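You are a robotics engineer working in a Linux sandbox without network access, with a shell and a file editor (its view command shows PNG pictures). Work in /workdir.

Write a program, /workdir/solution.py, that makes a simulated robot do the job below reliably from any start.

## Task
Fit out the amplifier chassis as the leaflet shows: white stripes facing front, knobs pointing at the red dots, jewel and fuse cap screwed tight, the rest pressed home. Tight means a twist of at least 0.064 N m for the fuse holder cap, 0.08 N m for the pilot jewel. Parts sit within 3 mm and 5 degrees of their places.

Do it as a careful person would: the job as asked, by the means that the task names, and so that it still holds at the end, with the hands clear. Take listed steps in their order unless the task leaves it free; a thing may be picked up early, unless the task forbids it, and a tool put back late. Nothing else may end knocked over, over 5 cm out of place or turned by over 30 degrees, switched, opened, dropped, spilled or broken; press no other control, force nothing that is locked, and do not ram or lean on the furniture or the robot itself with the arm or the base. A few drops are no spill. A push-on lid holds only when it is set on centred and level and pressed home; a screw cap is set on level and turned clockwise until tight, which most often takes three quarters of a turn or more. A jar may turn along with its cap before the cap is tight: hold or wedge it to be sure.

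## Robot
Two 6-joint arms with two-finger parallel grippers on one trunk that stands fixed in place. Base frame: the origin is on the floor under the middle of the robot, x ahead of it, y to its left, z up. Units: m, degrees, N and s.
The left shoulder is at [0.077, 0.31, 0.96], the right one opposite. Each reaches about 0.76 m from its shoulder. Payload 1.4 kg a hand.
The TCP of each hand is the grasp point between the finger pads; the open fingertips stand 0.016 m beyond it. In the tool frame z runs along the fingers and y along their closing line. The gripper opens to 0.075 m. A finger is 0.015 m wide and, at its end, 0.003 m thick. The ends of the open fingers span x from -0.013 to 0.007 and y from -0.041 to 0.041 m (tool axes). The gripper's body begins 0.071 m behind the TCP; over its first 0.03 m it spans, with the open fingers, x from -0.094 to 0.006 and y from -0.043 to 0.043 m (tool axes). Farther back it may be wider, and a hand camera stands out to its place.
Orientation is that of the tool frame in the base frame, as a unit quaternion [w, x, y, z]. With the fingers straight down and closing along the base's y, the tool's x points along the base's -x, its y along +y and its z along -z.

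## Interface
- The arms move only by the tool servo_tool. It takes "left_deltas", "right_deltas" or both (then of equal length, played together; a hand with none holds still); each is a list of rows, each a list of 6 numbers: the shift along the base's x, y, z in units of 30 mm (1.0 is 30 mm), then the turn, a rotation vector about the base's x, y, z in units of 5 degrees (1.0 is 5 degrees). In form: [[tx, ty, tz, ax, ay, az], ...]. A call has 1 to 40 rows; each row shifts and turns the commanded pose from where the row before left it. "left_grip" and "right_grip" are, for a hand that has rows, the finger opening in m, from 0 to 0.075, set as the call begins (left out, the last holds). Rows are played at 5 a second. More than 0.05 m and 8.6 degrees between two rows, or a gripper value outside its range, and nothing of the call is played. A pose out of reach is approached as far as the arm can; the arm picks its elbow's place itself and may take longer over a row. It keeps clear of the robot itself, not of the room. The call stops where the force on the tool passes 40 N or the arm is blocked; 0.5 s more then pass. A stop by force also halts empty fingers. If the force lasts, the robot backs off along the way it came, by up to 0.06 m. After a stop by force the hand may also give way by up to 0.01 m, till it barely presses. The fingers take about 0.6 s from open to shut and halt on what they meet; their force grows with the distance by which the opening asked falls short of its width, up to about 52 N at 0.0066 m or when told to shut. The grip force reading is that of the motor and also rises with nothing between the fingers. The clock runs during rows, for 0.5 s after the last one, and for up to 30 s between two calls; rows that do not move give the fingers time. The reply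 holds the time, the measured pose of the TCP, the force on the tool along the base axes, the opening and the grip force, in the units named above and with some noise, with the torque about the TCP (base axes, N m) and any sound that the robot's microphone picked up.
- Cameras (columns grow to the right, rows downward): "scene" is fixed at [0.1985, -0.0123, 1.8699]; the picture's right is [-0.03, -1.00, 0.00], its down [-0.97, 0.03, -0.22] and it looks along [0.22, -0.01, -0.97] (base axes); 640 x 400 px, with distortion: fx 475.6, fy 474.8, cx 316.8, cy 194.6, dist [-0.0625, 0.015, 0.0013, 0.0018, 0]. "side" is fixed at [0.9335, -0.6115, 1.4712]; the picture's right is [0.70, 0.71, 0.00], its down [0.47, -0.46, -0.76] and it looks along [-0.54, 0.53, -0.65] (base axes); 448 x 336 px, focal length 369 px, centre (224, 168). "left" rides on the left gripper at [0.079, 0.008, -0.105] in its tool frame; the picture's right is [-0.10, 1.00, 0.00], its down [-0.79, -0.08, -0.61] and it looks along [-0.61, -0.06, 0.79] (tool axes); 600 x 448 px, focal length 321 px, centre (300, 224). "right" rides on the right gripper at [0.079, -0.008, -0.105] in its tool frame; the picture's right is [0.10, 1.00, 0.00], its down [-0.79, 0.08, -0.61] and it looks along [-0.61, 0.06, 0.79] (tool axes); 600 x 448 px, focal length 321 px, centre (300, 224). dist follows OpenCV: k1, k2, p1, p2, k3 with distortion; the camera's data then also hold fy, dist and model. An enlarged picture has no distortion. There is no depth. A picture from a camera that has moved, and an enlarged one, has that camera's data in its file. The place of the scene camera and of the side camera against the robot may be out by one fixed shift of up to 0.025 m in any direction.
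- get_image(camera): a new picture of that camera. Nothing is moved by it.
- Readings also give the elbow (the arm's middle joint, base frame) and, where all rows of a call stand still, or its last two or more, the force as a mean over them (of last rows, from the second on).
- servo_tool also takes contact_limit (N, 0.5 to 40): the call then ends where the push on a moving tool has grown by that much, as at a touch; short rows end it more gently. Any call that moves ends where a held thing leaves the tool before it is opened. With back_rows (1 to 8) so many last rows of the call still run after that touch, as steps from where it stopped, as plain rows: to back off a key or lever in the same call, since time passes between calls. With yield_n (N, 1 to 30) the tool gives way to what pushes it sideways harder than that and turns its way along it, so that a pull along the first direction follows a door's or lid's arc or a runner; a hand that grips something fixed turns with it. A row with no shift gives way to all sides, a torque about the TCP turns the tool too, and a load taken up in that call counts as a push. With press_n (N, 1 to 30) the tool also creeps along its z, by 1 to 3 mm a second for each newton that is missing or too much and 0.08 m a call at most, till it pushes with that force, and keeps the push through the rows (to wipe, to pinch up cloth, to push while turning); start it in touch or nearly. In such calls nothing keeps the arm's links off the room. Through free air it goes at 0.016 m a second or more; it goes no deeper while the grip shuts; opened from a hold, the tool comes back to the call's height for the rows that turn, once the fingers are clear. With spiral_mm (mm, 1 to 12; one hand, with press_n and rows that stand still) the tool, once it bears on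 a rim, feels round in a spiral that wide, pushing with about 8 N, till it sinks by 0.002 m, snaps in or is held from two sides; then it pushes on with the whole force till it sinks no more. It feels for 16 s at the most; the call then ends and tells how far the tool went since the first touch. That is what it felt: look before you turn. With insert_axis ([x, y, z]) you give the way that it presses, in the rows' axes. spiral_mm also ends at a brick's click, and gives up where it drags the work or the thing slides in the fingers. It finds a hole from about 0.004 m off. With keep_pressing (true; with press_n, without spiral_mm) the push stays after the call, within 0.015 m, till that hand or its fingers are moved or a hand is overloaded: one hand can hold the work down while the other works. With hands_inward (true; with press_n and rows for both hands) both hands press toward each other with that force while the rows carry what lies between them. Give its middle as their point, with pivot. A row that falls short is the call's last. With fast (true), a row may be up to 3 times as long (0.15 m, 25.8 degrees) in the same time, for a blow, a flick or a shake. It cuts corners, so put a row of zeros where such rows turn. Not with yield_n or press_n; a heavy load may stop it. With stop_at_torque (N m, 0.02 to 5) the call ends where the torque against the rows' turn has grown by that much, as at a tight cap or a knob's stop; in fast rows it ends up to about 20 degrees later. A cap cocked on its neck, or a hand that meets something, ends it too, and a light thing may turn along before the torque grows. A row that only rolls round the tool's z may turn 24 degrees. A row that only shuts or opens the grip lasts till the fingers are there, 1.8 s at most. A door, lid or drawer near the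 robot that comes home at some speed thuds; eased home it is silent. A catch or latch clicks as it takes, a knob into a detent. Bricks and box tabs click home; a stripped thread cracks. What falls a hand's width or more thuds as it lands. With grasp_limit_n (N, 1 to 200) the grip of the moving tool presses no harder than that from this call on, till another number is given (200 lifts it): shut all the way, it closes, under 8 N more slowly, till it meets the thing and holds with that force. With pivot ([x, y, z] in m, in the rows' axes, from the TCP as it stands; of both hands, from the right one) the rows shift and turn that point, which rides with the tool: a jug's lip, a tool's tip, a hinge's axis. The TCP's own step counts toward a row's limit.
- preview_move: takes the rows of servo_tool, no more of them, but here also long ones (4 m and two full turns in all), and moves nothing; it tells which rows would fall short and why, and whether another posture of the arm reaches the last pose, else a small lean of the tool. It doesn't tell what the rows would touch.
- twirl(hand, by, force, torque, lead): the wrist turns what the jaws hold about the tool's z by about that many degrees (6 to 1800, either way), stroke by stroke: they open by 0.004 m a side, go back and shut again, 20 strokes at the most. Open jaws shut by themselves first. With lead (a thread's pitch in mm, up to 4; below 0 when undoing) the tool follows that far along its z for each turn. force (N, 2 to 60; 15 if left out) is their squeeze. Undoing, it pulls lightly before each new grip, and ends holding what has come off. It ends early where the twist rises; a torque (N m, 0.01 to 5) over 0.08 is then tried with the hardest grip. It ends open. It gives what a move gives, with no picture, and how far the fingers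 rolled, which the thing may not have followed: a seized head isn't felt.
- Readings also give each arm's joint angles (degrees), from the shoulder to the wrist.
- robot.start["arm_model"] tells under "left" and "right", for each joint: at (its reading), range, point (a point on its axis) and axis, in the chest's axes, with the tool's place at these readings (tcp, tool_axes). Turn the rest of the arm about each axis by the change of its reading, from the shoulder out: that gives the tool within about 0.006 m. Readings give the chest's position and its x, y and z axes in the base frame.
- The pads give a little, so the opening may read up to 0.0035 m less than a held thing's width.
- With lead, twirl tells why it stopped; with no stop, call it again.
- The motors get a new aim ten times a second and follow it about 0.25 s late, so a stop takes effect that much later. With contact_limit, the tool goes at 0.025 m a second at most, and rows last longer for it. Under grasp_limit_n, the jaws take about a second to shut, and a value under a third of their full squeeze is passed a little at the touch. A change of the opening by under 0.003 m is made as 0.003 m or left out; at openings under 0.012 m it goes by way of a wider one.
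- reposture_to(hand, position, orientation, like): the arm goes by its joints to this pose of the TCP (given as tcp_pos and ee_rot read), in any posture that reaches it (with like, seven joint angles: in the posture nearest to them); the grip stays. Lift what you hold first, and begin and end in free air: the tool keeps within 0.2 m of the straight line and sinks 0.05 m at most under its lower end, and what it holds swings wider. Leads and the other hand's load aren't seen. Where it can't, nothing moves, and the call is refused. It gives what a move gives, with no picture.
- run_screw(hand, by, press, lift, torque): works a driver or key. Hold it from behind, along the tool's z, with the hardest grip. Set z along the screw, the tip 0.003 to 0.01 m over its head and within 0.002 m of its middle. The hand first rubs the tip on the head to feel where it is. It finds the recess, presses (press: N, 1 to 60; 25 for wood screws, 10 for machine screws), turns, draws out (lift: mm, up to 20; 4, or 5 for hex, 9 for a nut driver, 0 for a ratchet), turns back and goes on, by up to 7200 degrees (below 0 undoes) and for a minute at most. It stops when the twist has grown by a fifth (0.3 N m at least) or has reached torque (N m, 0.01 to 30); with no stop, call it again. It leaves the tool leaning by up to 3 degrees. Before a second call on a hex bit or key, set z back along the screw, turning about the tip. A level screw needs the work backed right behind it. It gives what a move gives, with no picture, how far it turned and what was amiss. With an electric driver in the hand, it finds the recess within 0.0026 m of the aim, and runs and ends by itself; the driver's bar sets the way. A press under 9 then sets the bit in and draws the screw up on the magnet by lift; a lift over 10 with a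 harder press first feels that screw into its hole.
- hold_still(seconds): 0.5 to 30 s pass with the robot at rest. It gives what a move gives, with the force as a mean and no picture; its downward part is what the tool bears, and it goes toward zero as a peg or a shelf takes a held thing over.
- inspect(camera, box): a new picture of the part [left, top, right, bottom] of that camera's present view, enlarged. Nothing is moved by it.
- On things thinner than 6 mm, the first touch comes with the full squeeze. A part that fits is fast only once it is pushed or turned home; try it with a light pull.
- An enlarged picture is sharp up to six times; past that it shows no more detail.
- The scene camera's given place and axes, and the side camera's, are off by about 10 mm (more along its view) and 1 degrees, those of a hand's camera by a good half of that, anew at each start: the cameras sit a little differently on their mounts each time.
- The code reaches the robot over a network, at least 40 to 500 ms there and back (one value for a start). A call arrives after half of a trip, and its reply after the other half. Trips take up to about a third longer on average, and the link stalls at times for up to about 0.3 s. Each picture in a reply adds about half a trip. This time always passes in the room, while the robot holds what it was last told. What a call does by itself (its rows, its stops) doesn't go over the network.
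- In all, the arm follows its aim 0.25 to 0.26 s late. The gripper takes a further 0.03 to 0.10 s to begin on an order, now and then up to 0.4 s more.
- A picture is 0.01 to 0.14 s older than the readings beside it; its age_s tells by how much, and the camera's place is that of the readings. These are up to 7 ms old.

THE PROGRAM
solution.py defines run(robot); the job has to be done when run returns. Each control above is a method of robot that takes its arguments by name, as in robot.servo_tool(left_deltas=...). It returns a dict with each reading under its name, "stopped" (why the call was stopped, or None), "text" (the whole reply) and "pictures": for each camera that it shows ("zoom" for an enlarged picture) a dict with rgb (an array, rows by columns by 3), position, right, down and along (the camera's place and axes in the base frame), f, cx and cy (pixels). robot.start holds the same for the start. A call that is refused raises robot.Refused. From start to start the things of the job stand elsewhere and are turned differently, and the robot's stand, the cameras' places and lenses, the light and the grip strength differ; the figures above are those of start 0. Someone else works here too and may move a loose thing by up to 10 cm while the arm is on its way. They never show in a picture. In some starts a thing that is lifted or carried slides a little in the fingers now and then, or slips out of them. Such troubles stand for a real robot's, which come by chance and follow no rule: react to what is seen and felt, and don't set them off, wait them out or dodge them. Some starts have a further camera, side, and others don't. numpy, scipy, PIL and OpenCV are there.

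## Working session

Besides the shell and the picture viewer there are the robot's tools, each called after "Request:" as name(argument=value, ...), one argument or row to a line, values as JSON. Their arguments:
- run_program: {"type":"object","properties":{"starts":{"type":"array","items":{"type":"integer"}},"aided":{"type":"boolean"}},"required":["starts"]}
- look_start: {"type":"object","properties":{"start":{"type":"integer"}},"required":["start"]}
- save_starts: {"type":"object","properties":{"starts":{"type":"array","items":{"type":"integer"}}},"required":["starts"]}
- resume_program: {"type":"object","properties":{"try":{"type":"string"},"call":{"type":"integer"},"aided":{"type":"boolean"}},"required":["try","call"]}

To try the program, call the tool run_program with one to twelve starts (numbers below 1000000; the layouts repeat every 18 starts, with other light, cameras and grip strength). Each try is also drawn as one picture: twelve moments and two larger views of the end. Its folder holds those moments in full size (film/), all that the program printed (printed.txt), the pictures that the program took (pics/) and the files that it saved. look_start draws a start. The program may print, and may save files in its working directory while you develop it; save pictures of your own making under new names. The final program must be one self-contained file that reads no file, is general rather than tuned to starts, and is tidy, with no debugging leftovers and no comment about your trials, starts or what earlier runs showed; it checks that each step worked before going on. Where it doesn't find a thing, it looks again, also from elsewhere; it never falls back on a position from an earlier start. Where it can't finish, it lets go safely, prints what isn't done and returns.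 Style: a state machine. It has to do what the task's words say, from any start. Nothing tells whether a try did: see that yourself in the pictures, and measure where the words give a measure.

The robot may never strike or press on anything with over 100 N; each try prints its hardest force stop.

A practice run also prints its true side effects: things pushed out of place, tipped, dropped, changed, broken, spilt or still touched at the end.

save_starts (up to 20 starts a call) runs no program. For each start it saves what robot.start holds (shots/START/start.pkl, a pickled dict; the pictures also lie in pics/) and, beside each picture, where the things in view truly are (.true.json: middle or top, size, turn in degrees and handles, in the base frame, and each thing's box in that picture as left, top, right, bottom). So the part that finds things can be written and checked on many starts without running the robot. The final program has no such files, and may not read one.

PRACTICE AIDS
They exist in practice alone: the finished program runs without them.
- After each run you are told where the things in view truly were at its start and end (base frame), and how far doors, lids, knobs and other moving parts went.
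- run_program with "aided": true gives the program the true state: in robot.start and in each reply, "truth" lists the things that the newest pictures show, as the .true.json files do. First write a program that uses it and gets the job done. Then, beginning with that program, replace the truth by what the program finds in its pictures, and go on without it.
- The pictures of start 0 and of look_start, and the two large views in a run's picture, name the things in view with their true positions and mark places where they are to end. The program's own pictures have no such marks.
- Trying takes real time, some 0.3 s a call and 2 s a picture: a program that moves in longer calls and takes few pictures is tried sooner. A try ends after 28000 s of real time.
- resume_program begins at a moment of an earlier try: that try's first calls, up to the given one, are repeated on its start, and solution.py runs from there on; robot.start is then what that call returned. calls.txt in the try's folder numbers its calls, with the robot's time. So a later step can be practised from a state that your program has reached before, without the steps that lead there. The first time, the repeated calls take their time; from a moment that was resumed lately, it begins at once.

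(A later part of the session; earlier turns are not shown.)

```bash
cd /workdir; cat src/70_job.py
```

```text
# ---------------------------------------------------------------------------------------------
# The job
# ---------------------------------------------------------------------------------------------

TOLERANCE = 2.8 * DEG
THREAD = 1120 * DEG  # a little more than it takes; the rest is lost as the part slips in the fingers
PATIENCE = 80


class Job:
    """The state machine: each state is a method that does one step, checks it and returns the next state."""

    def __init__(self, robot):
        self.robot, self.lettering, self.bench = robot, Lettering(), Bench()
        self.scene, self.arms = FixedCamera(robot, "scene"), [Arm(robot, side) for side in SIDES]
        self.grasps = {kind: Grasps.of(kind) for kind in COUNTS}
        self.calibrated = False
        self.plan = None  # how the next part is to be held, where it is to go, and whether that is its socket
        self.hold = None  # set while fingers are at a part
        self.taken_from = None
        self.unseen = None  # places that are yet to be searched for a lost part
        self.stripe_seen = False

    @property
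    def socket(self):
        """The socket that is next in the leaflet."""
        return next((socket for socket in self.bench.sockets if not socket.done), None)

    def run(self):
        state, socket, steps = self.calibrate, None, 0
        while self.socket and steps < PATIENCE:
            steps, socket = steps + 1 if self.socket is socket else 0, self.socket
            trace(f"== {state.__name__} {socket.kind.name} #{self.robot.n} t={self.robot.t:.0f}")  #DEV
            try:
                state = state()
            except (Trouble, self.robot.Refused) as trouble:  #DEV
                trace(f"!! {type(trouble).__name__} {trouble} #{self.robot.n}")  #DEV
                state, steps = self.recover, steps + 3  #DEV
            except (Trouble, self.robot.Refused):
                state, steps = self.recover, steps + 3
        self.finish()

    # Moving and looking

    def other(self, arm):
        return self.arms[1 - self.arms.index(arm)]

    def obstacles(self, arm):
        return self.bench.solids() + self.other(arm).solids()

    def park(self, arm):
        if not arm.parked:
            arm.move(arm.rest, self.obstacles(arm))
            arm.regain()

    def reach(self, arm, tool, opening):
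        """Brings the fingers to a little way before a pose."""
        self.park(self.other(arm))
        arm.move(arm.model.motor_angles(tool @ shift(z=-STANDOFF)), self.obstacles(arm), opening=opening)

    def vantage(self, arms, points, toward, distances=(.2, .36)):
        """Takes one of these arms to where its camera sees the points, if possible from the direction `toward`."""
        target, solids, options = points.mean(0), self.bench.solids(), []
        for arm in arms:
            q, eyes = arm.outlooks(target, distances, self.obstacles(arm), count=12000)
            costs = length(unit(eyes - target) - toward) ** 2 + .08 * np.abs(q - arm.q).max(1)
            balls = self.other(arm).balls(self.other(arm).q)
            for index in np.argsort(costs)[:60]:
                options.append((costs[index] + 1.5 * hidden(points, eyes[index], solids, balls).mean(), arm, q[index]))
        for _, arm, q in sorted(options, key=lambda option: option[0])[:20:4]:
            route = arm.route(q, self.obstacles(arm))
            if route:
                arm.follow(route)
                return arm
        raise Trouble("no place to look from")

    def take_bearings(self, arm):
        """Corrects an arm's model by the lettering, as far as its camera sees that."""
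        view = arm.camera.shoot(self.lettering.points)
        before = arm.tool  #DEV
        arm.sight(view, self.lettering.refine(view, (.005, .02), False))
        trace(f"  bearings {arm.side} {len(arm.model.sightings)}", (gap(before, arm.tool) / np.repeat([MM, DEG], 3)).round(1))  #DEV

    def picture(self, camera, view):
        balls = [carry_balls(arm.tool, finger_balls(arm.width)) if arm.camera is camera else arm.balls(arm.q) for arm in self.arms]
        return Picture(view, camera.white, np.vstack(balls))

    def close_up(self, camera, kind, pose):
        return self.picture(camera, camera.shoot(np.vstack([solid.corners(.012) for solid in kind.solids(pose)])))

    def study(self, part, camera):
        """Fits a loose part anew with one more close picture; tells where that one alone has it, if anywhere."""
        kind, picture = part.kind, self.close_up(camera, part.kind, part.pose)
        part.pictures = part.pictures[-1:] + [picture]
        match = self.bench.refit(part, part.pictures)
        record("refit", kind, part.pose, match, part.pictures)  #DEV
        seen = fit(kind, match.pose, np.diag([1.5 * MM] * 3 + [1.5 * DEG] * 3), [picture], self.bench.solids(part), rounds=3)
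        record("seen", kind, match.pose, seen, [picture])  #DEV
        if plausible(seen):
            part.pose = match.pose
            return seen.pose
        if seen.share > .4:
            self.bench.ghosts.append((kind, part.pose))
            part.moved(None)
        return part.pose

    def study_held(self, observer):
        """Corrects the hold by what the cameras of both hands show of the part."""
        hold, kind, solids = self.hold, self.hold.part.kind, self.bench.solids()
        pictures = [self.close_up(arm.camera, kind, hold.pose) for arm in (hold.arm, observer)]
        hold.centre()
        spread = np.diag([3 * MM, .6 * MM, 3 * MM, 1.5 * DEG, 5 * DEG, 1.5 * DEG]) @ np.kron(np.eye(2), hold.arm.tool[:3, :3].T)
        match = fit(kind, hold.pose, spread, pictures, solids, colour=30, rounds=5)
        record("held", kind, hold.pose, match, pictures, spread=spread, tool=hold.arm.tool, solids=solids)  #DEV
        if sharp(match):
            hold.tool = invert(match.pose) @ hold.arm.tool

    def release(self):
        self.hold.let_go(self.bench.solids(self.hold.part))
        self.hold = None

    def grip_in_socket(self, angle, force=200):
        """Takes hold of the part in the socket to turn it by an angle; tells how much of that one stroke does."""
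        part = self.socket.part
        hold, stroke = plan_stroke(self.arms, self.grasps[part.kind], part, angle, self.bench)
        trace(f"  stroke {stroke / DEG:.0f} of {angle / DEG:.0f} {hold.arm.side} slant {np.degrees(np.arccos(-hold.tool[2, 2])):.0f}", (hold.tool[:3, 3] / MM).round())  #DEV
        self.reach(hold.arm, part.pose @ hold.tool, hold.opening(part.pose, self.bench.solids(part)))
        self.hold = hold
        hold.close_in(part.pose, force)
        return stroke

    def calibrate_arm(self, arm):
        """Looks at the lettering from postures that differ as much as they can."""
        middle, visited = np.array([-.03, 0, 0]), []
        while len(arm.model.sightings) < 9:
            if len(visited) > 15:
                raise Trouble("a hand's camera does not find the chassis")
            count = len(arm.model.sightings)
            solids = [LEAFLET.moved(shift(x=-.02)), Solid.box((-300, -700, -58), (250, 700, 65 if count else 90))]
            q, eyes = arm.outlooks(middle, (.18, .36) if count else (.27, .36), solids, (12 * DEG, 24 * DEG) if count else (5 * DEG, 12 * DEG))
            steepness = unit(eyes - middle)[:, 2]
            apart = np.array([length((q - other) * (1, 1, 1, 1, 1, .6)) for other in visited or [arm.rest]])
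            if count:
                merits = np.minimum(apart.min(0), .05 + .3 * count) - .25 * apart[-1] - (steepness < .35)
            else:
                merits = np.minimum(apart.min(0), .4) + 2 * steepness - .2 * np.abs(q[:, 4:]).sum(1)
            visited.append(q[np.argmax(merits)])
            arm.move(visited[-1], solids)
            before = arm.tool  #DEV
            view = arm.camera.shoot(self.lettering.points) if count else arm.camera.take(arm.camera.whole.centre, 1.05)
            found = self.lettering.refine(view, (.015, .05)) if count else None
            arm.sight(view, found or self.lettering.locate(view, .3, np.arange(-8, 9, 4) * DEG, [.92, 1, 1.08], (.03, .1)))
            trace(f"  cal {arm.side} {len(arm.model.sightings)}", (visited[-1] / DEG).round(), (gap(before, arm.tool) / np.repeat([MM, DEG], 3)).round(1))  #DEV
        arm.move(arm.rest, solids)

    # The states

    def calibrate(self):
        """Ties the scene camera and both arms to the chassis."""
        for arm in self.arms:
            arm.follow([arm.rest])
        if not self.scene.register(self.lettering):
            raise Trouble("the scene camera does not find the chassis")
        base = self.scene.robot_base()
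        for arm in self.arms:
            arm.model = ArmModel(base @ arm.origin, arm.model.nominal_mount)
            self.calibrate_arm(arm)
            base[:3, 3] += (arm.model.base - arm.model.nominal_base)[:3, 3]
        self.calibrated = True
        return self.survey

    def survey(self):
        """Sees from above where the loose parts are now."""
        for arm in sorted(self.arms, key=lambda arm: not arm.route(arm.rest, self.obstacles(arm))):
            self.park(arm)
        view = self.scene.map(TRAY, (-.3, -.62), (.16, .62), 1000)
        drift = self.lettering.drift(view)
        if drift is not None:
            self.scene.pose, view = invert(drift) @ self.scene.pose, view.at(invert(drift) @ view.pose)
            for known in (self.bench, *(arm.model for arm in self.arms)):
                known.reframe(invert(drift))
        picture = self.picture(self.scene, view)
        self.bench.find_trays(picture)
        self.bench.update(picture)
        self.bench.find_clutter(picture)
        return self.inspect if self.socket.part else self.choose

    def choose(self):
        """Plans how to bring a part to the socket."""
        kind = self.socket.kind
        for part in self.bench.loose(kind):
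            if part.pose is not None and not part.pictures:
                self.study(part, self.scene)
        parts = [part for part in self.bench.loose(kind) if part.pose is not None]
        if not parts:
            return self.look_around
        self.unseen = None
        for part in parts:
            if self.socket.holds(part.pose):
                self.socket.take(part, part.pose)
                return self.inspect
        self.plan = plan_carry(self.arms, self.grasps[kind], parts, self.socket, self.bench)
        return self.pick if self.plan else self.drag

    def look_around(self):
        """Seeks a lost part with a hand's camera, first in the places that the scene camera does not see."""
        if self.unseen is None or not len(self.unseen):
            first, self.unseen, self.bench.ghosts = self.unseen is None, self.bench.places(), []
            view = self.scene.outline()
            blind = hidden(self.unseen, view.eye, self.bench.solids()) | ~view.shows(self.scene.raw_pixels(self.unseen), 8)
            self.unseen = self.unseen[blind] if first and blind.any() else self.unseen
        near = length(self.unseen[:, None] - self.unseen) < .09
        near = near[np.argmax(near.sum(1))]
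        points, self.unseen = self.unseen[near], self.unseen[~near]
        for arm in self.arms:
            self.park(arm)
        arm = self.vantage(self.arms, points, UP, (.25, .42))
        picture = self.picture(arm.camera, arm.camera.take(arm.camera.whole.centre, 1.05))
        view = picture.view
        self.unseen = self.unseen[~view.shows(view.project(self.unseen), 40) | (length(self.unseen - view.eye) > .45)
                                  | hidden(self.unseen, view.eye, self.bench.solids(), picture.balls)]
        for part in self.bench.loose(self.socket.kind):
            match = self.bench.search(part, picture)
            record("search", part.kind, None, match, [picture])  #DEV
            if match:
                part.moved(match.pose)
                self.study(part, arm.camera)
        return self.choose

    def drag(self):
        """Pulls a part that the fingers can't get round out into the open, if a closer look shows no other way."""
        kind = self.socket.kind
        part = next(part for part in self.bench.loose(kind) if part.pose is not None)
        if len(part.pictures) < 2:
            self.study(part, self.vantage(self.arms, kind.middle(part.pose)[None] + UP * 1.2 * kind.radius, UP).camera)
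            return self.choose
        plan = plan_drag(self.arms, self.grasps[kind], part, self.bench)
        part.moved(part.pose)
        if not plan:
            raise Trouble("no way to get at the part")
        arm, tool, pull = plan
        self.reach(arm, tool, 0)
        try:
            slack = arm.approach(tool, tool[:3, 2], (.036, .023, .011, 0))
            arm.settle(tool)
            arm.glide(shift(*pull) @ tool, .03, slack)
        finally:
            part.moved(None)
            arm.glide(arm.tool @ shift(z=-STANDOFF))
        return self.survey

    def pick(self):
        """Takes the part up, if a look from the hand shows it to be where the plan has it."""
        hold, _, direct = self.plan
        arm, part, planned = hold.arm, hold.part, hold.part.pose
        opening = hold.opening(planned, self.bench.solids(part))
        self.reach(arm, planned @ hold.tool, opening)
        pose = self.study(part, arm.camera)
        if pose is None:
            return self.survey
        change = gap(planned @ hold.tool, part.pose @ hold.tool)
        if length(change[:3]) > 5 * MM or length(change[3:]) > 7 * DEG:
            return self.choose
        self.hold, self.taken_from = hold, part.pose
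        part.moved(part.pose)
        hold.close_in(pose)
        part.moved(None)
        part.failures = []
        if not hold.lift(LIFT):
            part.moved(self.taken_from)
            raise Trouble("the part stayed behind")
        return self.seat if direct else self.put_down

    def put_down(self):
        """Sets the part down, to take it anew."""
        hold, target = self.hold, self.plan[1]
        rim = lowered(hold.part.kind, target, self.bench.floors)
        hold.arm.move(hold.angles(shift(z=LIFT) @ target), self.obstacles(hold.arm), hold.load)
        hold.part.moved(target)
        if rim[2, 3] > target[2, 3] + 3 * MM:
            hold.feel(rim, OFFSETS[0])
            hold.sink(target)
        else:
            hold.arm.approach(target @ hold.tool, -UP, (.02, .011, .004, 0, -.002))
        self.release()
        return self.survey

    def seat(self):
        """Puts the part into its socket, under the eye of the other hand."""
        hold, socket, seat = self.hold, self.socket, self.plan[1]
        arm, hover = hold.arm, shift(z=socket.rim - socket.free + HOVER)
        arm.move(hold.angles(hover @ seat), self.obstacles(arm), hold.load)
        side = unit(arm.tool[:3, 1] * (1, 1, 0))
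        side *= np.sign(side @ (self.other(arm).model.base - seat)[:3, 3])
        points = carry(hold.pose, [(0, 0, z) for z in np.linspace(0, socket.kind.length, 6)])
        observer = self.vantage([self.other(arm)], points, unit(side + .45 * UP), (.22, .42))
        self.take_bearings(observer)
        for offsets in OFFSETS:
            self.study_held(observer)
            seat = plan_release(hold, socket, self.bench.solids())
            if seat is None:
                raise Trouble("the part can't go in as it is held")
            arm.move(hold.angles(hover @ seat), self.obstacles(arm), hold.load)
            hold.feel(shift(z=socket.rim - socket.free) @ seat, offsets)
            trace("  felt", (hold.pose[:3, 3] - seat[:3, 3] * (1, 1, 0)).round(4) / MM)  #DEV
            if hold.pose[2, 3] < socket.rim + MM and np.hypot(*(hold.pose - seat)[:2, 3]) < 3.5 * MM:
                hold.sink(seat)
            self.study_held(observer)
            if socket.holds(hold.pose):
                break
            if not hold.lift(socket.rim + HOVER - hold.pose[2, 3]):
                return self.leave
        else:
            raise Trouble("the part does not go in")
        socket.take(hold.part, hold.pose)
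        aligned = socket.kind is not KNOB or abs(heading(hold.pose)) < 8 * DEG
        if socket.kind in (*STRIPES, *THREADED, FUSE) or hold.slant > 60 * DEG or not aligned:
            self.release()
        return self.inspect if socket.kind in STRIPES else self.screw if socket.kind in THREADED else self.fasten

    def leave(self):
        """Lets go of a part that is stuck at the socket or has slipped out there, to see what became of it."""
        self.socket.take(self.hold.part, self.hold.pose)
        self.hold.part.failures.append(self.hold.arm.tool)
        self.release()
        return self.survey

    def inspect(self):
        """Looks from the front how the part sits in its socket."""
        socket, part, kind = self.socket, self.socket.part, self.socket.kind
        points = carry(socket.pose(socket.home), [(-kind.radius - MM, 0, z) for z in np.linspace(.012, min(kind.length, .035), 3)])
        arm = self.vantage(self.arms, points, unit(np.array([-1, 0, 2 if kind is KNOB else .7])))
        self.take_bearings(arm)
        picture, solids = self.close_up(arm.camera, kind, part.pose), self.bench.solids(part)
        spread = np.diag([.4 * MM, .4 * MM, 2 * MM, DEG, DEG, 8 * DEG if kind is KNOB else 0])
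        match = fit(kind, part.pose, spread, [picture], solids)
        record("seated", kind, part.pose, match, [picture], solids=solids)  #DEV
        if len(part.failures) > (3 if sharp(match) and socket.holds(match.pose) else 0):
            socket.part, socket.fast, part.failures = None, False, []
            part.moved(match.pose if sharp(match) else None)
            return self.survey
        angle = heading(match.pose) if kind is KNOB else 0
        if kind in STRIPES:
            stripe = stripe_turn(kind, match.pose, picture, solids)
            self.stripe_seen = stripe is not None
            angle = wrap(heading(match.pose) + stripe) if self.stripe_seen else 140 * DEG
        trace(f"  angle {angle / DEG:.1f}")  #DEV
        part.pose = socket.pose((match.pose[2, 3] + socket.home) / 2) @ turn(2, angle)
        socket.fast &= match.pose[2, 3] < socket.home + (1.5 if kind in THREADED else 2.2) * MM
        if socket.fast and abs(angle) < TOLERANCE:
            return self.tick_off
        return self.screw if kind in THREADED else self.fasten

    def fasten(self):
        """Turns the part to face the right way and, once it does, presses it home."""
        socket, part = self.socket, self.socket.part
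        keyed = socket.kind in STRIPES or socket.kind is KNOB
        angle = -heading(part.pose) if keyed else 0
        socket.play = np.clip(socket.play + angle * np.sign(socket.turned), 0, 10 * DEG)
        stroke = angle if self.hold else self.grip_in_socket(angle + np.sign(angle) * socket.play)
        socket.turned = stroke * socket.fast
        if abs(stroke) > .5 * DEG:
            self.hold.twist(part.pose, stroke)
            part.pose = part.pose @ turn(2, stroke - np.sign(stroke) * socket.play)
        if socket.kind is FUSE:
            self.hold.press([12])
            socket.fast = True
        elif not socket.fast and abs(angle - stroke) < 5 * DEG and (self.stripe_seen or socket.kind not in STRIPES):
            socket.fast = self.hold.press() or self.hold.stays_put()
            if not socket.fast:
                part.failures.append(self.hold.arm.tool)
        self.release()
        return self.tick_off if socket.fast and not keyed and socket.kind is not FUSE else self.inspect

    def screw(self):
        """Turns the part clockwise, stroke by stroke, down its whole thread and on till it stands the twist."""
        socket, pose = self.socket, self.socket.part.pose
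        stroke = self.grip_in_socket(-THREAD, SCREW_GRIP)
        hold, at, tries = self.hold, 0, 0
        while not socket.fast and tries < 4:
            if at or socket.turned >= THREAD:
                hold.arm.grip(hold.opening(pose, self.bench.solids(hold.part)))
                hold.swing(pose, at, 0)
                hold.arm.grip(0, SCREW_GRIP)
            if not hold.gripping:
                raise Trouble("the fingers missed the part")
            if socket.turned < THREAD:
                at = max(stroke, socket.turned - THREAD - DEG)
                hold.swing(pose, 0, at, 2)
                socket.turned -= at
            else:
                socket.fast, tries = hold.resists(pose, stroke), tries + 1
                at = stroke / 2 + wrap(heading(hold.pose) - heading(pose) - stroke / 2)
            trace(f"    screwed {socket.turned / DEG:.0f} M", hold.arm.reply[hold.arm.side + "_wrist_torque"], (hold.pose[:3, 3] - pose[:3, 3]).round(4) / MM)  #DEV
        if not socket.fast:
            hold.part.failures.append(hold.arm.tool)
        self.release()
        return self.inspect

    def tick_off(self):
        self.socket.done, self.bench.ghosts = True, []
        return self.survey

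    def recover(self):
        """Gets the hands clear after a step has gone wrong; a part that is still held is put down."""
        hold = self.hold
        if not self.calibrated:
            return self.calibrate
        if hold and hold.part.pose is None:
            socket, foot = self.socket, hold.pose[:3, 3]
            over = np.hypot(*foot[:2] - (socket.x, socket.y)) < .02
            if hold.gripping and (hold.lift(max(.025, over * (socket.rim + HOVER - foot[2]))) or not over):
                self.park(self.other(hold.arm))
                target = plan_release(hold, None, self.bench.solids())
                self.plan = hold, self.taken_from if target is None else target, False
                return self.put_down
            if over:
                return self.leave
        if hold:
            self.release()
        for arm in self.arms:
            if not arm.route(arm.rest, self.obstacles(arm)):
                arm.glide(shift(z=.03) @ arm.tool)
        return self.survey

    def finish(self):
        """Leaves the hands empty and clear, and tells what is not done."""
        state = self.recover
        for _ in range(6):
            try:
                state = state()
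                if state not in (self.recover, self.put_down, self.leave):
                    for arm in self.arms:
                        self.park(arm)
                    break
            except (Trouble, self.robot.Refused):
                state = self.recover
        if self.hold:
            with suppress(Trouble, self.robot.Refused):
                self.hold.arm.play([np.r_[-.01 * UP, 0, 0, 0]] * 40, contact_limit=8)
            with suppress(Trouble, self.robot.Refused):
                self.release()
        undone = [socket.kind.name for socket in self.bench.sockets if not socket.done]
        print("Not done: " + ", ".join(undone) if undone else "The chassis is fitted out.")


def run(robot):
    Job(robot).run()
```

```bash
cd /workdir; cat src/55_bench.py src/58_hold.py
```

```text
# ---------------------------------------------------------------------------------------------
# The bench: where everything is
# ---------------------------------------------------------------------------------------------

# Where a part's foot is when it stands in a hole of the left or the right tray, in that tray's frame.
TRAY_HOLES = {
    RECTIFIER: [(0, x, y, 5) for x in (94, 14) for y in (-45, 45)],
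    POWER: [(0, x, y, 5) for x in (94, 14) for y in (-45, 45)],
    CAPACITOR: [(0, x, y, 6) for x in (94, 14) for y in (-45, 45)],
    PREAMP: [(0, -75.5, y, 10) for y in (-60, 0, 60)],
    FUSE: [(1, -25.4, 60, 5)],
    BULB: [(1, -25.4, -20, 7)],
}
COUNTS = {CAPACITOR: 1, RECTIFIER: 1, POWER: 2, SHIELD: 3, JEWEL: 1, KNOB: 3, PREAMP: 3, CAP: 1, BULB: 1, FUSE: 1}


@dataclass(eq=False)
class Part:
    """One part, with the close pictures that show it where it is and the tool poses that failed to take it.

    It has no pose while it is carried or lost.
    """
    kind: Kind
    pose: np.ndarray = None
    pictures: list = field(default_factory=list)
    failures: list = field(default_factory=list)

    def moved(self, pose):
        self.pose, self.pictures = pose, []


@dataclass(eq=False)
class Socket:
    """Where a part goes, and how high its foot is as it meets the rim, when it may be let go and when it is home.

    It is `fast` once the part has snapped in or has been screwed tight, and `done` once that has been checked.
    `turned` is how far the part has been screwed in or was last twisted, and `play` how much of a twist gets lost.
    """
    kind: Kind
    x: float
    y: float
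    rim: float
    free: float
    home: float
    part: Part = None
    fast: bool = False
    done: bool = False
    turned: float = 0.0
    play: float = 0.0

    def pose(self, height):
        return shift(self.x, self.y, height)

    def holds(self, pose):
        """Whether a part at that pose is in the socket."""
        return upright(pose) and pose[2, 3] < (self.rim + self.free) / 2 and np.hypot(*pose[:2, 3] - (self.x, self.y)) < 3 * MM

    def take(self, part, pose):
        self.part, self.turned, part.failures = part, 0.0, []
        part.moved(self.pose(self.home + MM) @ turn(2, heading(pose)))


def leaflet():
    """The sockets in the order of the leaflet."""
    steps = [(RECTIFIER, OCTAL_SOCKETS[:1], 12.5, 2, 1), (POWER, OCTAL_SOCKETS[1:3], 12.5, 2, 1),
             (PREAMP, NOVAL_SOCKETS, 9, 3, 2), (SHIELD, NOVAL_SOCKETS, 56, 3, 1),
             (BULB, [PILOT], 10, 2, 1), (FUSE, [FUSE_HOLDER], 10, -4, -12), (CAPACITOR, OCTAL_SOCKETS[3:], 12.5, 2, 1),
             (JEWEL, [PILOT], 10, 7, 4), (CAP, [FUSE_HOLDER], 10, 7, 4), (KNOB, SHAFTS, 13.5, 4, 3)]
    return [Socket(kind, *MM * np.array([*place, *heights])) for kind, places, *heights in steps for place in places]


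def plausible(match):
    """Whether a match is good enough to tell that a part is there."""
    return match.share > .3 and match.edges > .08 and match.edges + .3 * match.colours > .2


def sharp(match):
    """Whether a match is good enough to place a part that is known to be there."""
    return match.share > .15 and match.edges > .11


class Bench:
    def __init__(self):
        self.trays = [shift(-.097, .305 * side, TABLE) for side in SIDES.values()]
        self.parts = [Part(kind) for kind, count in COUNTS.items() for _ in range(count)]
        self.sockets = leaflet()
        self.clutter, self.ghosts = [], []

    def loose(self, kind=None):
        """The parts, or those of one kind, that are in no socket."""
        seated = [socket.part for socket in self.sockets]
        return [part for part in self.parts if part not in seated and kind in (None, part.kind)]

    @property
    def floors(self):
        return [Solid.box((-137.5, -92.5, 0), (137.5, 92.5, 16), tray) for tray in self.trays] + [PLATE]

    def part_solids(self, but=None):
        parts = [part for part in self.parts if part is not but and part.pose is not None]
        return [solid for part in parts for solid in part.kind.solids(part.pose)]

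    def solids(self, but=None):
        """Everything but one part."""
        return CHASSIS + self.floors[:2] + self.clutter + self.part_solids(but)

    def reframe(self, motion):
        """Takes what is not on the chassis over into another frame."""
        self.trays, self.ghosts = [motion @ tray for tray in self.trays], []
        for part in self.loose():
            part.moved(None if part.pose is None else motion @ part.pose)

    def find_trays(self, picture):
        for index, tray in enumerate(self.trays):
            for reach in (1, 10):
                spread = reach * np.diag([.005, .005, 0, 0, 0, .015])[[0, 1, 5]]
                match = fit(TRAY_KIND, tray, spread, [picture], CHASSIS, colour=30, rounds=6)
                if match.edges > .22:
                    self.trays[index] = match.pose
                    break

    def bare(self, picture):
        """A mask of where the picture shows the table, the trays or the top plate, if not a part still sought."""
        view = picture.view
        mask = np.zeros(picture.shown.shape, np.float32)
        view.paint(mask, TABLE_TOP.top(), 1)
        for floor in self.floors:
            view.paint(mask, floor.corners(1.5 * MM), 0)
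            view.paint(mask, floor.top(), 1)
        labels = [Solid.box((-137, -52, 16), (-118, 52, 16), tray) for tray in self.trays]
        sheets = [LEAFLET.moved(shift(y=y)) for y in (-.035, .035)]
        for solid in FITTINGS + sheets + labels + self.part_solids():
            view.paint(mask, solid.corners(MM), 0)
        for *centre, radius in picture.balls:
            if view.depth(centre) > .05:
                cv2.circle(mask, view.project(centre).astype(int), int(1.2 * radius * view.focal / view.depth(centre)), 0, -1)
        return mask * picture.shown

    def find_clutter(self, picture):
        """Notes whatever else lies on the table, such as the plugs of the test leads, as low boxes."""
        mask = ((picture.ground < .2) & (self.bare(picture) > 0)).astype(np.uint8)
        for floor in self.floors:
            picture.view.paint(mask, floor.corners(8 * MM), 0)
        mask = cv2.morphologyEx(mask, cv2.MORPH_OPEN, np.ones((9, 9), np.uint8))
        self.clutter = []
        for outline in cv2.findContours(mask, cv2.RETR_EXTERNAL, cv2.CHAIN_APPROX_SIMPLE)[0]:
            points = picture.view.on_level(outline[:, 0], TABLE + 5 * MM)[:, :2]
            middle, size, angle = cv2.minAreaRect(points.astype(np.float32))
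            if min(size) < .02:
                self.clutter.append(Solid(shift(*middle, TABLE) @ turn(2, angle * DEG), np.r_[np.array(size) / 2, 9 * MM]))

    def search(self, part, picture):
        """The best match in the picture for a part whose pose is not known."""
        kind, solids = part.kind, self.solids()
        options = [fit_resting(kind, guess, [picture], solids, self.floors)
                   for guess in candidates(kind, picture, self.bare(picture), self.floors)]
        holes = [self.trays[tray] @ shift(*MM * np.array(place)) for tray, *place in TRAY_HOLES.get(kind, ())]
        for hole in holes:
            match = judge(kind, hole, [picture], solids, blur=MM)
            if match.share > .3 and match.colours > -.1:
                match = fit(kind, hole, freedom(kind, hole, .5 * MM, 0), [picture], solids, rounds=2)
                if plausible(match):
                    match.score += .03
                    options = [other for other in options if length(other.pose[:2, 3] - hole[:2, 3]) > .015] + [match]
        self.options = options  #DEV
        options = [match for match in options if plausible(match) and not self.refuted(kind, match.pose)]
        return max(options, key=lambda match: match.score, default=None)

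    def refuted(self, kind, pose):
        return any(other is kind and length(kind.middle(pose) - kind.middle(ghost)) < kind.radius for other, ghost in self.ghosts)

    def update(self, picture):
        """Forgets the loose parts that the picture does not show where they were, and seeks all that are lost."""
        for part in self.loose():
            if part.pose is not None:
                match = judge(part.kind, part.pose, [picture], self.solids(part), blur=MM)
                if match.share > .5 and not plausible(match):
                    trace(f"  gone {part.kind.name} e{match.edges:.2f} c{match.colours:.2f} s{match.share:.2f}")  #DEV
                    part.moved(None)
        for part in self.loose():
            if part.pose is None:
                match = self.search(part, picture)
                part.moved(match and match.pose)
                record("search", part.kind, None, match, [picture])  #DEV

    def refit(self, part, pictures):
        """The match of a loose part near its pose, be it in a hole, on a socket or resting on a floor."""
        kind, pose, solids = part.kind, part.pose, self.solids(part)
        if upright(pose) and abs(lowered(kind, pose, self.floors)[2, 3] - pose[2, 3]) > 3 * MM:
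            return fit(kind, pose, freedom(kind, pose, 1.5 * MM, 0), pictures, solids)
        return fit_resting(kind, pose, pictures, solids, self.floors)

    def places(self):
        """A grid of points where a loose part could lie."""
        points = np.stack(np.meshgrid(np.arange(-.26, .16, .02), np.arange(-.56, .57, .02), 0), -1).reshape(-1, 3)
        points[:, 2] = level(points, self.floors) + .012
        points = points[(points[:, 0] < .125) | (np.abs(points[:, 1]) > .2)]
        return points[clearance(np.c_[points, np.zeros(len(points))][:, None], FITTINGS) > 5 * MM]


# ---------------------------------------------------------------------------------------------
# Handling a part
# ---------------------------------------------------------------------------------------------

STANDOFF = .05
LIFT = .035
HOVER = .021
SCREW_GRIP, SCREW_TORQUE = 30, .11
# A search for a hole: a spiral, wider along the arm, where its joints stick more, and the offsets for each attempt.
SPIRAL = MM * np.pad(np.linspace((2, 1), (5.5, 4.5), 30) * np.sin(np.arange(30)[:, None] * np.pi / 3 + (np.pi / 2, 0)), [(2, 2), (0, 0)])
OFFSETS = .45 * MM * np.sqrt(np.arange(18))[:, None] * np.sin(np.arange(18)[:, None] * 2.4 + (np.pi / 2, 0))
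OFFSETS = OFFSETS.reshape(3, 6, 2).swapaxes(0, 1)


@dataclass
class Hold:
    """An arm and the pose of its tool in the frame of a part, which is that wide between the fingers."""
    arm: Arm
    part: Part
    tool: np.ndarray
    width: float
    slack: np.ndarray = 0.0

    @property
    def pose(self):
        """Where the part is while the arm holds it so."""
        return self.arm.tool @ invert(self.tool)

    @property
    def load(self):
        return carry_balls(invert(self.tool), self.part.kind.balls)

    @property
    def slant(self):
        """The angle between the fingers and the part's axis."""
        return np.arccos(np.clip(-self.tool[2, 2], -1, 1))

    @property
    def gripping(self):
        return self.arm.opening == 0 and -4 * MM < self.arm.width - self.width < 3 * MM

    def centre(self):
        """Takes the part's axis to lie midway between the fingers."""
        inner = invert(self.tool)
        axis = inner[:3, 2]
        self.tool = invert(advance(inner, np.r_[0, -inner[1, 3], 0, np.cross(axis, unit(axis * (1, 0, 1)))]))

    def angles(self, poses):
        """The motor angles that hold the part at these poses."""
        return self.arm.model.motor_angles(poses @ self.tool)

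    def opening(self, pose, solids):
        """The opening that leaves the fingers as much room from the part at a pose as from what is round it."""
        margins = np.array([12, 10, 8, 6, 4.5, 3]) * MM
        room = clearance(carry_balls(pose @ self.tool, finger_balls(self.width + margins)), solids)
        return min(self.width + margins[np.argmax(np.minimum(room, margins / 2))], .075)

    def close_in(self, pose, force=200):
        """Brings the open fingers round the part at a pose and shuts them."""
        tool = pose @ self.tool
        self.part.failures.append(tool)
        self.arm.approach(tool, tool[:3, 2], (.036, .023, .011, 0))
        if self.arm.settle(tool) < 4 * MM:
            self.arm.grip(0, force)
        trace(f"  grip {self.arm.width / MM:.1f} of {self.width / MM:.1f} off", (gap(tool, self.arm.tool) / np.repeat([MM, DEG], 3)).round(1))  #DEV
        if not self.gripping:
            raise Trouble("the fingers missed the part")
        self.part.failures.pop()

    def lift(self, height):
        """Raises the hand; tells whether the part came along."""
        start = self.arm.tool
        self.arm.glide(shift(z=height) @ start)
        return self.arm.tool[2, 3] > start[2, 3] + 8 * MM and self.gripping

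    def let_go(self, solids):
        if self.arm.opening == 0:
            self.width = max(self.width, self.arm.width + MM)
        self.arm.grip(max(self.opening(self.pose, solids), self.arm.opening))
        self.arm.glide(self.arm.tool @ shift(z=-STANDOFF), .09)

    def bear(self, poses, forces, **options):
        """Leads the part through poses while it bears with these forces on whatever it meets."""
        rows = zip(self.angles(poses), np.broadcast_to(forces, (len(poses), 3)), poses[:, :3, 3])
        aims = [q + self.slack + self.arm.give(q, force, point) for q, force, point in rows]
        self.arm.play(self.arm.steps_through(aims), **options)

    def axes(self, pose):
        """Level directions at a pose: away from the arm's base, and across that."""
        out = unit((pose - self.arm.model.base)[:3, 3] * (1, 1, 0))
        return out, np.cross(UP, out)

    def feel(self, rim, offsets):
        """Rubs the part lightly on the rim of a hole, in a spiral round each offset in turn, till it drops."""
        self.slack = self.arm.approach(rim @ self.tool, -UP, (.013, .007, .0035))
        for offset in offsets:
            places = (offset + SPIRAL) @ np.array(self.axes(rim))
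            self.bear(shift(*places.T) @ rim, np.outer(np.minimum(np.arange(len(places)) * .75, 1.5), -UP))
            off = gap(rim, self.pose)
            trace("    rubbed", (offset / MM).round(1), (off[:3] / MM).round(1))  #DEV
            if off[2] < -2.5 * MM or length(off[:2]) > 4 * MM:
                break

    def sink(self, seat):
        """Wriggles the part down toward its seat, bearing harder where it sticks."""
        across = self.axes(seat)[1]
        for force in (1.5, 4, 8):
            last = np.inf
            while MM < (height := self.pose[2, 3] - seat[2, 3]) < last - .5 * MM:
                last, step = height, np.clip(height / 6, MM, 3 * MM)
                places = (self.pose[:3, 3] + seat[:3, 3] + UP * height) / 2 - np.outer([1, 2, 3], UP * step)
                self.bear(frame(seat[:3, :3], places), np.outer([.4, -.4, 0], across) - UP * force)
                trace(f"    sink {force} N", (self.pose[:3, 3] - seat[:3, 3] * (1, 1, 0)).round(4) / MM)  #DEV

    def swing(self, pose, start, end, force=0.0, **options):
        """Turns the hand about the axis of the part at a pose, from one angle to another, bearing down on it."""
        turns = np.linspace(start, end, int(abs(end - start) / (8 * DEG)) + 2)[1:]
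        self.bear(pose @ turn(2, turns), -UP * force, **options)

    def twist(self, pose, angle):
        """Turns the part from its pose by just that angle."""
        start, end = 0, angle
        for _ in range(3):
            self.swing(pose, start, end, 1)
            start, end = end, end + wrap(heading(pose) + angle - heading(self.pose))
            trace(f"    twist left {(end - start) / DEG:.1f}")  #DEV
            if abs(end - start) < .8 * DEG:
                return

    def resists(self, pose, stroke):
        """Turns the part on till its twist rises; tells whether it did so at once."""
        try:
            self.swing(pose, 0, stroke, 2, stop_at_torque=SCREW_TORQUE)
        except Stopped as stop:
            trace(f"    stopped at {wrap(heading(self.pose) - heading(pose)) / DEG:.0f}", stop)  #DEV
            return "torque" in str(stop) and abs(wrap(heading(self.pose) - heading(pose))) < 25 * DEG
        return False

    def press(self, forces=(16, 21, 26, 31, 36, 41)):
        """Pushes the part down, harder each time; tells whether it snapped in."""
        q, foot, snaps = self.arm.q, self.pose[:3, 3], self.arm.snaps
        for force in forces:
            try:
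                self.arm.shove(q, force, foot)
            except Stopped as stop:  #DEV
                trace("    stopped", stop)  #DEV
                break  #DEV
            except Stopped:
                break
            trace(f"    pressed z {self.pose[2, 3] / MM:.1f}")  #DEV
            if self.arm.snaps > snaps:
                break
        return self.arm.snaps > snaps

    def stays_put(self):
        """Whether the part stands a light pull; it is set back down in any case."""
        pose, self.slack = self.pose, 0.0
        self.bear(np.array([pose] * 3), UP * 4)
        rise = self.pose[2, 3] - pose[2, 3]
        self.bear(np.array([pose] * 3), -UP * 2)
        trace(f"    pull rise {rise / MM:.1f}")  #DEV
        return rise < 3 * MM and self.gripping
```

```bash
cd /workdir; cat src/60_plan.py src/30_room.py
```

```text
# ---------------------------------------------------------------------------------------------
# Choosing how to take a part. Costs are rough risks: about 1 for a tight spot, 2 for a put-down.
# ---------------------------------------------------------------------------------------------

PUT_DOWN = 2.0


def spun(pose, step):
    """The pose, turned about its own z in steps all the way round."""
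    return pose[..., None, :, :] @ turn(2, np.arange(0, 360, step) * DEG)


def rate(arm, tools, widths, solids, rise=0.0):
    """The cost of bringing the tool to each pose, with its fingers round these widths, and of then raising it."""
    shape, widths = tools.shape[:-2], np.broadcast_to(widths, tools.shape[:-2]).ravel()
    tools = tools.reshape(-1, 4, 4)
    able, room = np.flatnonzero(tools[:, 2, 2] < -.15), np.full(len(tools), np.pi)
    for before, after in [(shift(z=rise), np.eye(4)), (np.eye(4), shift(z=-STANDOFF)), (np.eye(4), np.eye(4))]:
        q = arm.model.motor_angles(before @ tools[able] @ after, exact=False)
        room[able] = np.minimum(room[able], joint_room(q))
        able, q = able[room[able] > 3 * DEG], q[room[able] > 3 * DEG]
    body = clearance(np.concatenate([carry_balls(tools[able], BODY), arm_balls(arm.model.base, q)[:, -2:]], 1), solids)
    able, body = able[body > 3 * MM], body[body > 3 * MM]
    narrow, wide = (clearance(carry_balls(tools[able], finger_balls(widths[able] + margin)), solids, 6 * MM)
                    for margin in (3 * MM, 10 * MM))
    costs = np.full(len(tools), np.inf)
    costs[able] = np.where(narrow > -.5 * MM, (4 * DEG / room[able]) ** 2 + np.exp(1 - body / (4 * MM))
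                           + 1.2 * np.exp(-np.abs(narrow) / (1.5 * MM)) + np.clip(.2 - wide / (6 * MM), 0, .8), np.inf)
    return costs.reshape(shape)


@dataclass
class Grasps:
    """Ways to hold a part: poses of the tool in the part's frame, the widths between the fingers and their costs."""
    tools: np.ndarray
    widths: np.ndarray
    costs: np.ndarray

    @classmethod
    def of(cls, kind):
        rows = []
        for depth, cost in [(15 * MM, 0), (10 * MM, .1), (6 * MM, .4), (3 * MM, 1.2)]:
            for roll in turn(2, [0, np.pi]):
                reach = roll @ shift(z=depth - FINGERTIP)
                for slant in np.r_[0:70:7, 70:131:10] * DEG:
                    for height, width in kind.holds:
                        tool = shift(z=height) @ turn(1, np.pi - slant) @ reach
                        rows += [(spin @ tool, width, cost) for spin in spun(np.eye(4), 180 if kind is KNOB else 360)]
                if kind in (PREAMP, SHIELD):
                    by_its_ends = frame([[0, 0, 1], [1, 0, 0], [0, 1, 0]], (0, 0, kind.length / 2))
                    rows.append((by_its_ends @ reach, kind.length, cost + .4))
        tools, widths, costs = map(np.array, zip(*rows))
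        fits = clearance(carry_balls(tools, finger_balls(widths + MM)), kind.bulk) > -.2 * MM
        fits &= clearance(carry_balls(tools, BODY), kind.bulk) > 4 * MM
        return cls(tools[fits], widths[fits], costs[fits])

    def rate(self, arm, poses, solids, rise=0.0):
        """The cost of each grasp (columns) on a part at each pose (rows)."""
        tools = poses[:, None] @ self.tools
        return rate(arm, tools, self.widths, solids, rise) + self.costs + 4 * tools[..., 2, 1] ** 2

    def failure_costs(self, poses, failures):
        """What it costs that a grasp is much like the tool poses that have failed."""
        offs = [invert(failed) @ poses[:, None] @ self.tools for failed in failures]
        return sum(2 * np.exp(-(length(off[..., :3, 3]) / .015) ** 2 - 10 * (2 - np.abs(off[..., 1, 1]) - off[..., 2, 2]))
                   for off in offs)

    def slant_costs(self, scale):
        """What it costs that the fingers don't point along the part, as they should to push it."""
        slants = np.arccos(np.clip(-self.tools[:, 2, 2], -1, 1))
        return np.where(slants < 83 * DEG, (slants / scale) ** 2, np.inf)


def put_downs(kind, solids):
    """Poses in front of the chassis in which a part can be put down, and which of them are alike."""
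    spots = shift(*np.array([(x, y, TABLE) for x in (-.21, -.175) for y in np.arange(-.15, .16, .05)]).T)
    poses, groups = np.zeros((0, 4, 4)), np.zeros(0, int)
    if kind is not KNOB:
        poses = (spun(spots, 30) @ turn(1, 90 * DEG) @ shift(z=-kind.length / 2)).reshape(-1, 4, 4)
        poses, groups = lowered(kind, poses, []), np.arange(len(poses))
    if kind in (KNOB, CAP, JEWEL, SHIELD, BULB, FUSE):
        standing = spun(spots, 20).reshape(-1, 4, 4)
        alike = np.arange(len(standing)) // (1 if kind is KNOB else 18)
        poses, groups = np.concatenate([poses, standing]), np.r_[groups, len(groups) + alike]
    free = clearance(carry_balls(poses, kind.balls), [solid for solid in solids if solid is not TABLE_TOP]) > .015
    return poses[free], groups[free]


def rate_seats(arm, grasps, socket, solids):
    """The poses in which a part can go into the socket, and their cost with each grasp."""
    seats = spun(socket.pose(socket.free), 10)
    costs = grasps.rate(arm, seats, solids, socket.rim - socket.free + .02) + grasps.slant_costs(75 * DEG)
    return seats, costs + np.abs(heading(seats))[:, None] * (1.5 if socket.kind is KNOB else 0)


def rate_picks(arm, grasps, part, bench):
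    """The turns of a resting part about its axis that make no difference, and the cost of each grasp at them."""
    spins = np.eye(4)[None]
    if part.kind is not KNOB:
        spins = spun(turn(2, np.arctan2(-part.pose[2, 1], -part.pose[2, 0])), 10)
    poses = part.pose @ spins
    return spins, grasps.rate(arm, poses, bench.solids(part), LIFT) + grasps.failure_costs(poses, part.failures)


def plan_carry(arms, grasps, parts, socket, bench):
    """How to take one of the parts, the pose to carry it to, and whether that is in the socket.

    Where no one grasp is good at both ends, the pose is a put-down from which the rest is easier.
    """
    solids = bench.solids()
    picks = [[rate_picks(arm, grasps, part, bench) for arm in arms] for part in parts]
    starts = np.array([[costs for _, costs in row] for row in picks])
    seats = [rate_seats(arm, grasps, socket, solids) for arm in arms]
    targets, table = seats[0][0], np.array([costs for _, costs in seats])
    goals = len(targets)
    if (starts.min(2) + table.min(1)).min() > PUT_DOWN + 1:
        stations, groups = put_downs(socket.kind, solids)
        costs = np.array([grasps.rate(arm, stations, solids, LIFT) for arm in arms])
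        targets, direct = np.concatenate([targets, stations]), table
        for _ in range(2):
            onward = np.full(groups.max(initial=0) + 1, np.inf)
            np.minimum.at(onward, groups, (costs + table.min(1)[:, None]).min((0, 2)))
            table = np.concatenate([direct, costs + onward[groups, None] + PUT_DOWN], 1)
    totals = starts + table.min(1)[:, None]
    if not np.isfinite(totals.min()):
        return None
    which, side, spin, grasp = np.unravel_index(np.argmin(totals), totals.shape)
    target, spin = np.argmin(table[side, :, grasp]), picks[which][side][0][spin]
    trace("plan", socket.kind.name, (socket.kind.middle(parts[which].pose) / MM).round(), arms[side].side, "slant", round(np.degrees(np.arccos(-grasps.tools[grasp, 2, 2]))), "tool", (grasps.tools[grasp, :3, 3] / MM).round(), f"roll {(parts[which].pose @ spin @ grasps.tools[grasp])[2, 1]:.2f} start {starts[which, side, :, grasp].min():.2f} total {totals.min():.2f}", "direct" if target < goals else f"via {(socket.kind.middle(targets[target]) / MM).round()} {targets[target, :3, 2].round(1)}")  #DEV
    hold = Hold(arms[side], parts[which], spin @ grasps.tools[grasp], grasps.widths[grasp])
    return hold, targets[target] @ invert(spin), target < goals


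def plan_release(hold, socket, solids):
    """The best pose in the socket for a part as it is held, if any; without a socket, the best put-down."""
    spin = np.eye(4) if hold.part.kind is KNOB else turn(2, np.arctan2(hold.tool[1, 2], hold.tool[0, 2]))
    grasp = Grasps((invert(spin) @ hold.tool)[None], np.array([hold.width]), np.zeros(1))
    if socket:
        poses, costs = rate_seats(hold.arm, grasp, socket, solids)
        costs += 3 * np.abs(heading(poses @ invert(hold.pose @ spin)))[:, None]
    else:
        poses = put_downs(hold.part.kind, solids)[0]
        costs = grasp.rate(hold.arm, poses, solids, LIFT)
    return poses[np.argmin(costs)] @ invert(spin) if np.isfinite(costs).any() else None


def plan_stroke(arms, grasps, part, angle, bench):
    """How to hold a part in its socket to press it and turn it by an angle, and how much of that one stroke does."""
    step, options = 5, []
    poses, solids = spun(part.pose, step), bench.solids(part)
    for arm in arms:
        costs = grasps.rate(arm, poses, solids) + grasps.slant_costs(50 * DEG)
        worst = costs + grasps.failure_costs(poses, part.failures)
        if part.kind is KNOB:
            worst[1:] = np.inf
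        for count in range(1 + min(int(np.ceil(abs(angle) / DEG / step)), 36)):
            worst = np.maximum(worst, np.roll(costs, -int(np.sign(angle)) * count, 0))
            spin, grasp = np.unravel_index(np.argmin(worst), worst.shape)
            done = min(count * step * DEG, abs(angle))
            if np.isfinite(worst.min()) and (done or not angle):
                hold = Hold(arm, part, turn(2, spin * step * DEG) @ grasps.tools[grasp], grasps.widths[grasp])
                strokes = min(abs(angle), 2 * np.pi) / done if done else 0
                options.append((worst.min() + 1.2 * strokes, hold, np.sign(angle) * done))
    if not options:
        raise Trouble("no way to take hold of it in its socket")
    return min(options, key=lambda option: option[0])[1:]


def plan_drag(arms, grasps, part, bench):
    """An arm, the pose of its shut fingers behind a lying part, and the shift that takes that to a better place."""
    kind, solids, options = part.kind, bench.solids(part), []
    leans = (spun(np.eye(4), 15)[:, None] @ turn(1, np.pi - np.arange(0, 50, 8) * DEG)).reshape(-1, 4, 4)
    for axis in unit(part.pose[:3, 2] * (1, 1, 0)) * np.array([[1], [-1]]):
        tips = np.array([kind.middle(part.pose) - axis * (kind.length / 2 + behind) + np.cross(UP, axis) * aside + UP * above
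                         for behind in np.arange(8, 27, 6) * MM for aside in np.array([-.6, -.3, 0, .3, .6]) * kind.radius
                         for above in np.array([-.2, .25]) * kind.radius])
        tools = (shift(*tips.T)[:, None] @ leans @ shift(z=-FINGERTIP)).reshape(-1, 4, 4)
        starts = np.array([rate(arm, tools, 0, bench.solids()) for arm in arms])
        tools, starts = tools[np.isfinite(starts).any(0)], starts[:, np.isfinite(starts).any(0)]
        for way in carry(turn(2, np.array([0, -6, 6]) * DEG), axis) if len(tools) else ():
            costs = starts + 3 * length(way - axis)
            for distance in np.arange(.025, .13, .025):
                pose, pull = shift(*way * distance) @ part.pose, way * (distance + .008)
                if clearance(carry_balls(pose, kind.balls * (1, 1, 1, .6)), solids) < 0 or kind.middle(pose)[0] < -.22:
                    break
                costs = np.maximum(costs, [rate(arm, shift(*pull) @ tools, 0, solids) for arm in arms])
                side, best = np.unravel_index(np.argmin(costs), costs.shape)
                if np.isfinite(costs.min()):
                    afterwards = min(grasps.rate(arm, spun(pose, 10), solids, LIFT).min() for arm in arms)
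                    afterwards = min(afterwards, 10 + 30 * kind.middle(pose)[0])
                    options.append((costs.min() + afterwards + 3 * distance, arms[side], tools[best], pull))
    trace("drag", *[f"{option[0]:.1f}@{(option[3] / MM).round()}" for option in options])  #DEV
    return min(options, key=lambda option: option[0])[1:] if options else None


# ---------------------------------------------------------------------------------------------
# What stands in the arms' way
# ---------------------------------------------------------------------------------------------

TABLE, TRAY = -58 * MM, -42 * MM


@dataclass
class Solid:
    """A box, widened all round its own z by a radius; a cylinder is such a box without width."""
    pose: np.ndarray
    half: np.ndarray
    radius: float = 0.0

    @classmethod
    def box(cls, low, high, pose=np.eye(4)):
        low, high = np.array(low) * MM, np.array(high) * MM
        return cls(pose @ shift(*(low + high) / 2), (high - low) / 2)

    @classmethod
    def cylinder(cls, pose, radius, foot, top):
        return cls(pose @ shift(z=(foot + top) / 2), np.array([0, 0, (top - foot) / 2]), radius)

    def moved(self, motion):
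        return Solid(motion @ self.pose, self.half, self.radius)

    def distance(self, points):
        x, y, z = np.moveaxis(np.abs((points - self.pose[:3, 3]) @ self.pose[:3, :3]) - self.half, -1, 0)
        side = np.hypot(np.maximum(x, 0), np.maximum(y, 0)) + np.minimum(np.maximum(x, y), 0) - self.radius
        return np.hypot(np.maximum(side, 0), np.maximum(z, 0)) + np.minimum(np.maximum(side, z), 0)

    def corners(self, margin=0.0):
        signs = np.array([(x, y, z) for x in (-1, 1) for y in (-1, 1) for z in (-1, 1)])
        rim = (self.radius + margin) * np.c_[np.cos(np.arange(12) * 30 * DEG), np.sin(np.arange(12) * 30 * DEG), np.zeros(12)]
        return carry(self.pose, ((signs * (self.half + (0, 0, margin)))[:, None] + rim).reshape(-1, 3))

    def top(self):
        return carry(self.pose, self.half * [(1, 1, 1), (1, -1, 1), (-1, -1, 1), (-1, 1, 1)])

    def bounds(self):
        axes = np.abs(self.pose[:3, :3])
        reach = axes @ self.half + self.radius * np.hypot(axes[:, 0], axes[:, 1])
        return self.pose[:3, 3] - reach, self.pose[:3, 3] + reach


def clearance(balls, solids, horizon=.02):
    """The least distance, up to the horizon, between each set of balls (x, y, z, radius) and the solids."""
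    flat = balls.reshape(-1, 4)
    least = np.full(len(flat), float(horizon))
    if len(flat):
        low, high = (flat[:, :3] - flat[:, 3:] - horizon).T.copy(), (flat[:, :3] + flat[:, 3:] + horizon).T.copy()
        lowest, highest = low.min(1), high.max(1)
        for solid in solids:
            start, end = solid.bounds()
            if (lowest < end).all() and (highest > start).all():
                near = np.flatnonzero((low[2] < end[2]) & (low[1] < end[1]) & (high[1] > start[1])
                                      & (low[0] < end[0]) & (high[0] > start[0]))
                least[near] = np.minimum(least[near], solid.distance(flat[near, :3]) - flat[near, 3])
    return least.reshape(balls.shape[:-1]).min(-1, initial=horizon)


def carry_balls(poses, balls):
    centres = carry(poses, balls[..., :3])
    return np.concatenate([centres, np.broadcast_to(balls[..., 3:], centres.shape[:-1] + (1,))], -1)


# Balls that fill a finger (y from its pad outwards) and the rest of the hand, in the tool's frame.
FINGER = MM * np.array([(x, radius, z, radius) for z, radius, row in [
    (14.5, 1.5, (5.5, 1, -3.5)), (11, 2, (5, -7)), (7, 2.5, (4.5, -3, -10)), (-1, 3.5, (3.5, -7, -17)),
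    (-11, 5, (2, -12, -25)), (-23, 7, (0, -17, -34)), (-38, 11, (-4, -26, -48)), (-55, 14, (-7, -32, -57, -82)),
] for x in row])
BODY = MM * np.array([(x, y, -73, 19) for x in (-9, -34, -59, -83) for y in (-26, 0, 26)] + [
    (-44, 0, -105, 35), (-44, 0, -135, 35), (-44, 0, -166, 44), (5, 0, -122, 15), (30, 0, -125, 15),
    (56, 0, -128, 15), (88, 0, -128, 26), (80, 0, -112, 21)])
FINGERTIP = 16 * MM


def finger_balls(opening):
    finger = FINGER + np.multiply.outer(opening, [(0, .5, 0, 0)])
    return np.concatenate([finger, finger * (1, -1, 1, 1)], -2)


def arm_balls(base, q):
    """Balls along the upper arm, the forearm and the wrist."""
    _, upper, fore, pitch, *_ = link_frames(q)
    rows = [(upper, (0, .09, .18), .06), (fore, (0, .06, .12, .18), .055), (pitch, (0, .06), .05)]
    return np.concatenate([carry_balls(base @ link, np.array([(0, 0, z, radius) for z in heights]))
                           for link, heights, radius in rows], -2)


# The chassis: where its sockets are, how high they stand and how wide they are.
OCTAL_SOCKETS = [(60, 50), (60, -12), (60, -74), (-12, 125)]
NOVAL_SOCKETS = [(-2, 20), (-2, -43), (-2, -106)]
SHAFTS = [(-62, -12), (-62, -74), (-62, -136)]
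PILOT, FUSE_HOLDER = (-62, 75), (-68, 150)
TABLE_TOP = Solid.box((-275, -700, -200), (250, 700, -58))
PLATE = Solid.box((-100, -180, -58), (100, 180, 0))
LEAFLET = Solid.box((0, -215, 0), (100, 215, 400), shift(.128, 0, TABLE) @ turn(1, 15 * DEG))
FITTINGS = [Solid.box((27, 93, 0), (97, 173, 62)), Solid.box((33, -174, 0), (91, -117, 50))] + [
    Solid.cylinder(shift(x * MM, y * MM), radius * MM, 0, height * MM) for places, radius, height in [
        (OCTAL_SOCKETS, 17, 12.5), (NOVAL_SOCKETS, 11.2, 9), (SHAFTS, 4, 14), ([PILOT], 8, 10), ([FUSE_HOLDER], 7, 10),
    ] for x, y in places]
CHASSIS = [TABLE_TOP, PLATE, LEAFLET] + FITTINGS
```

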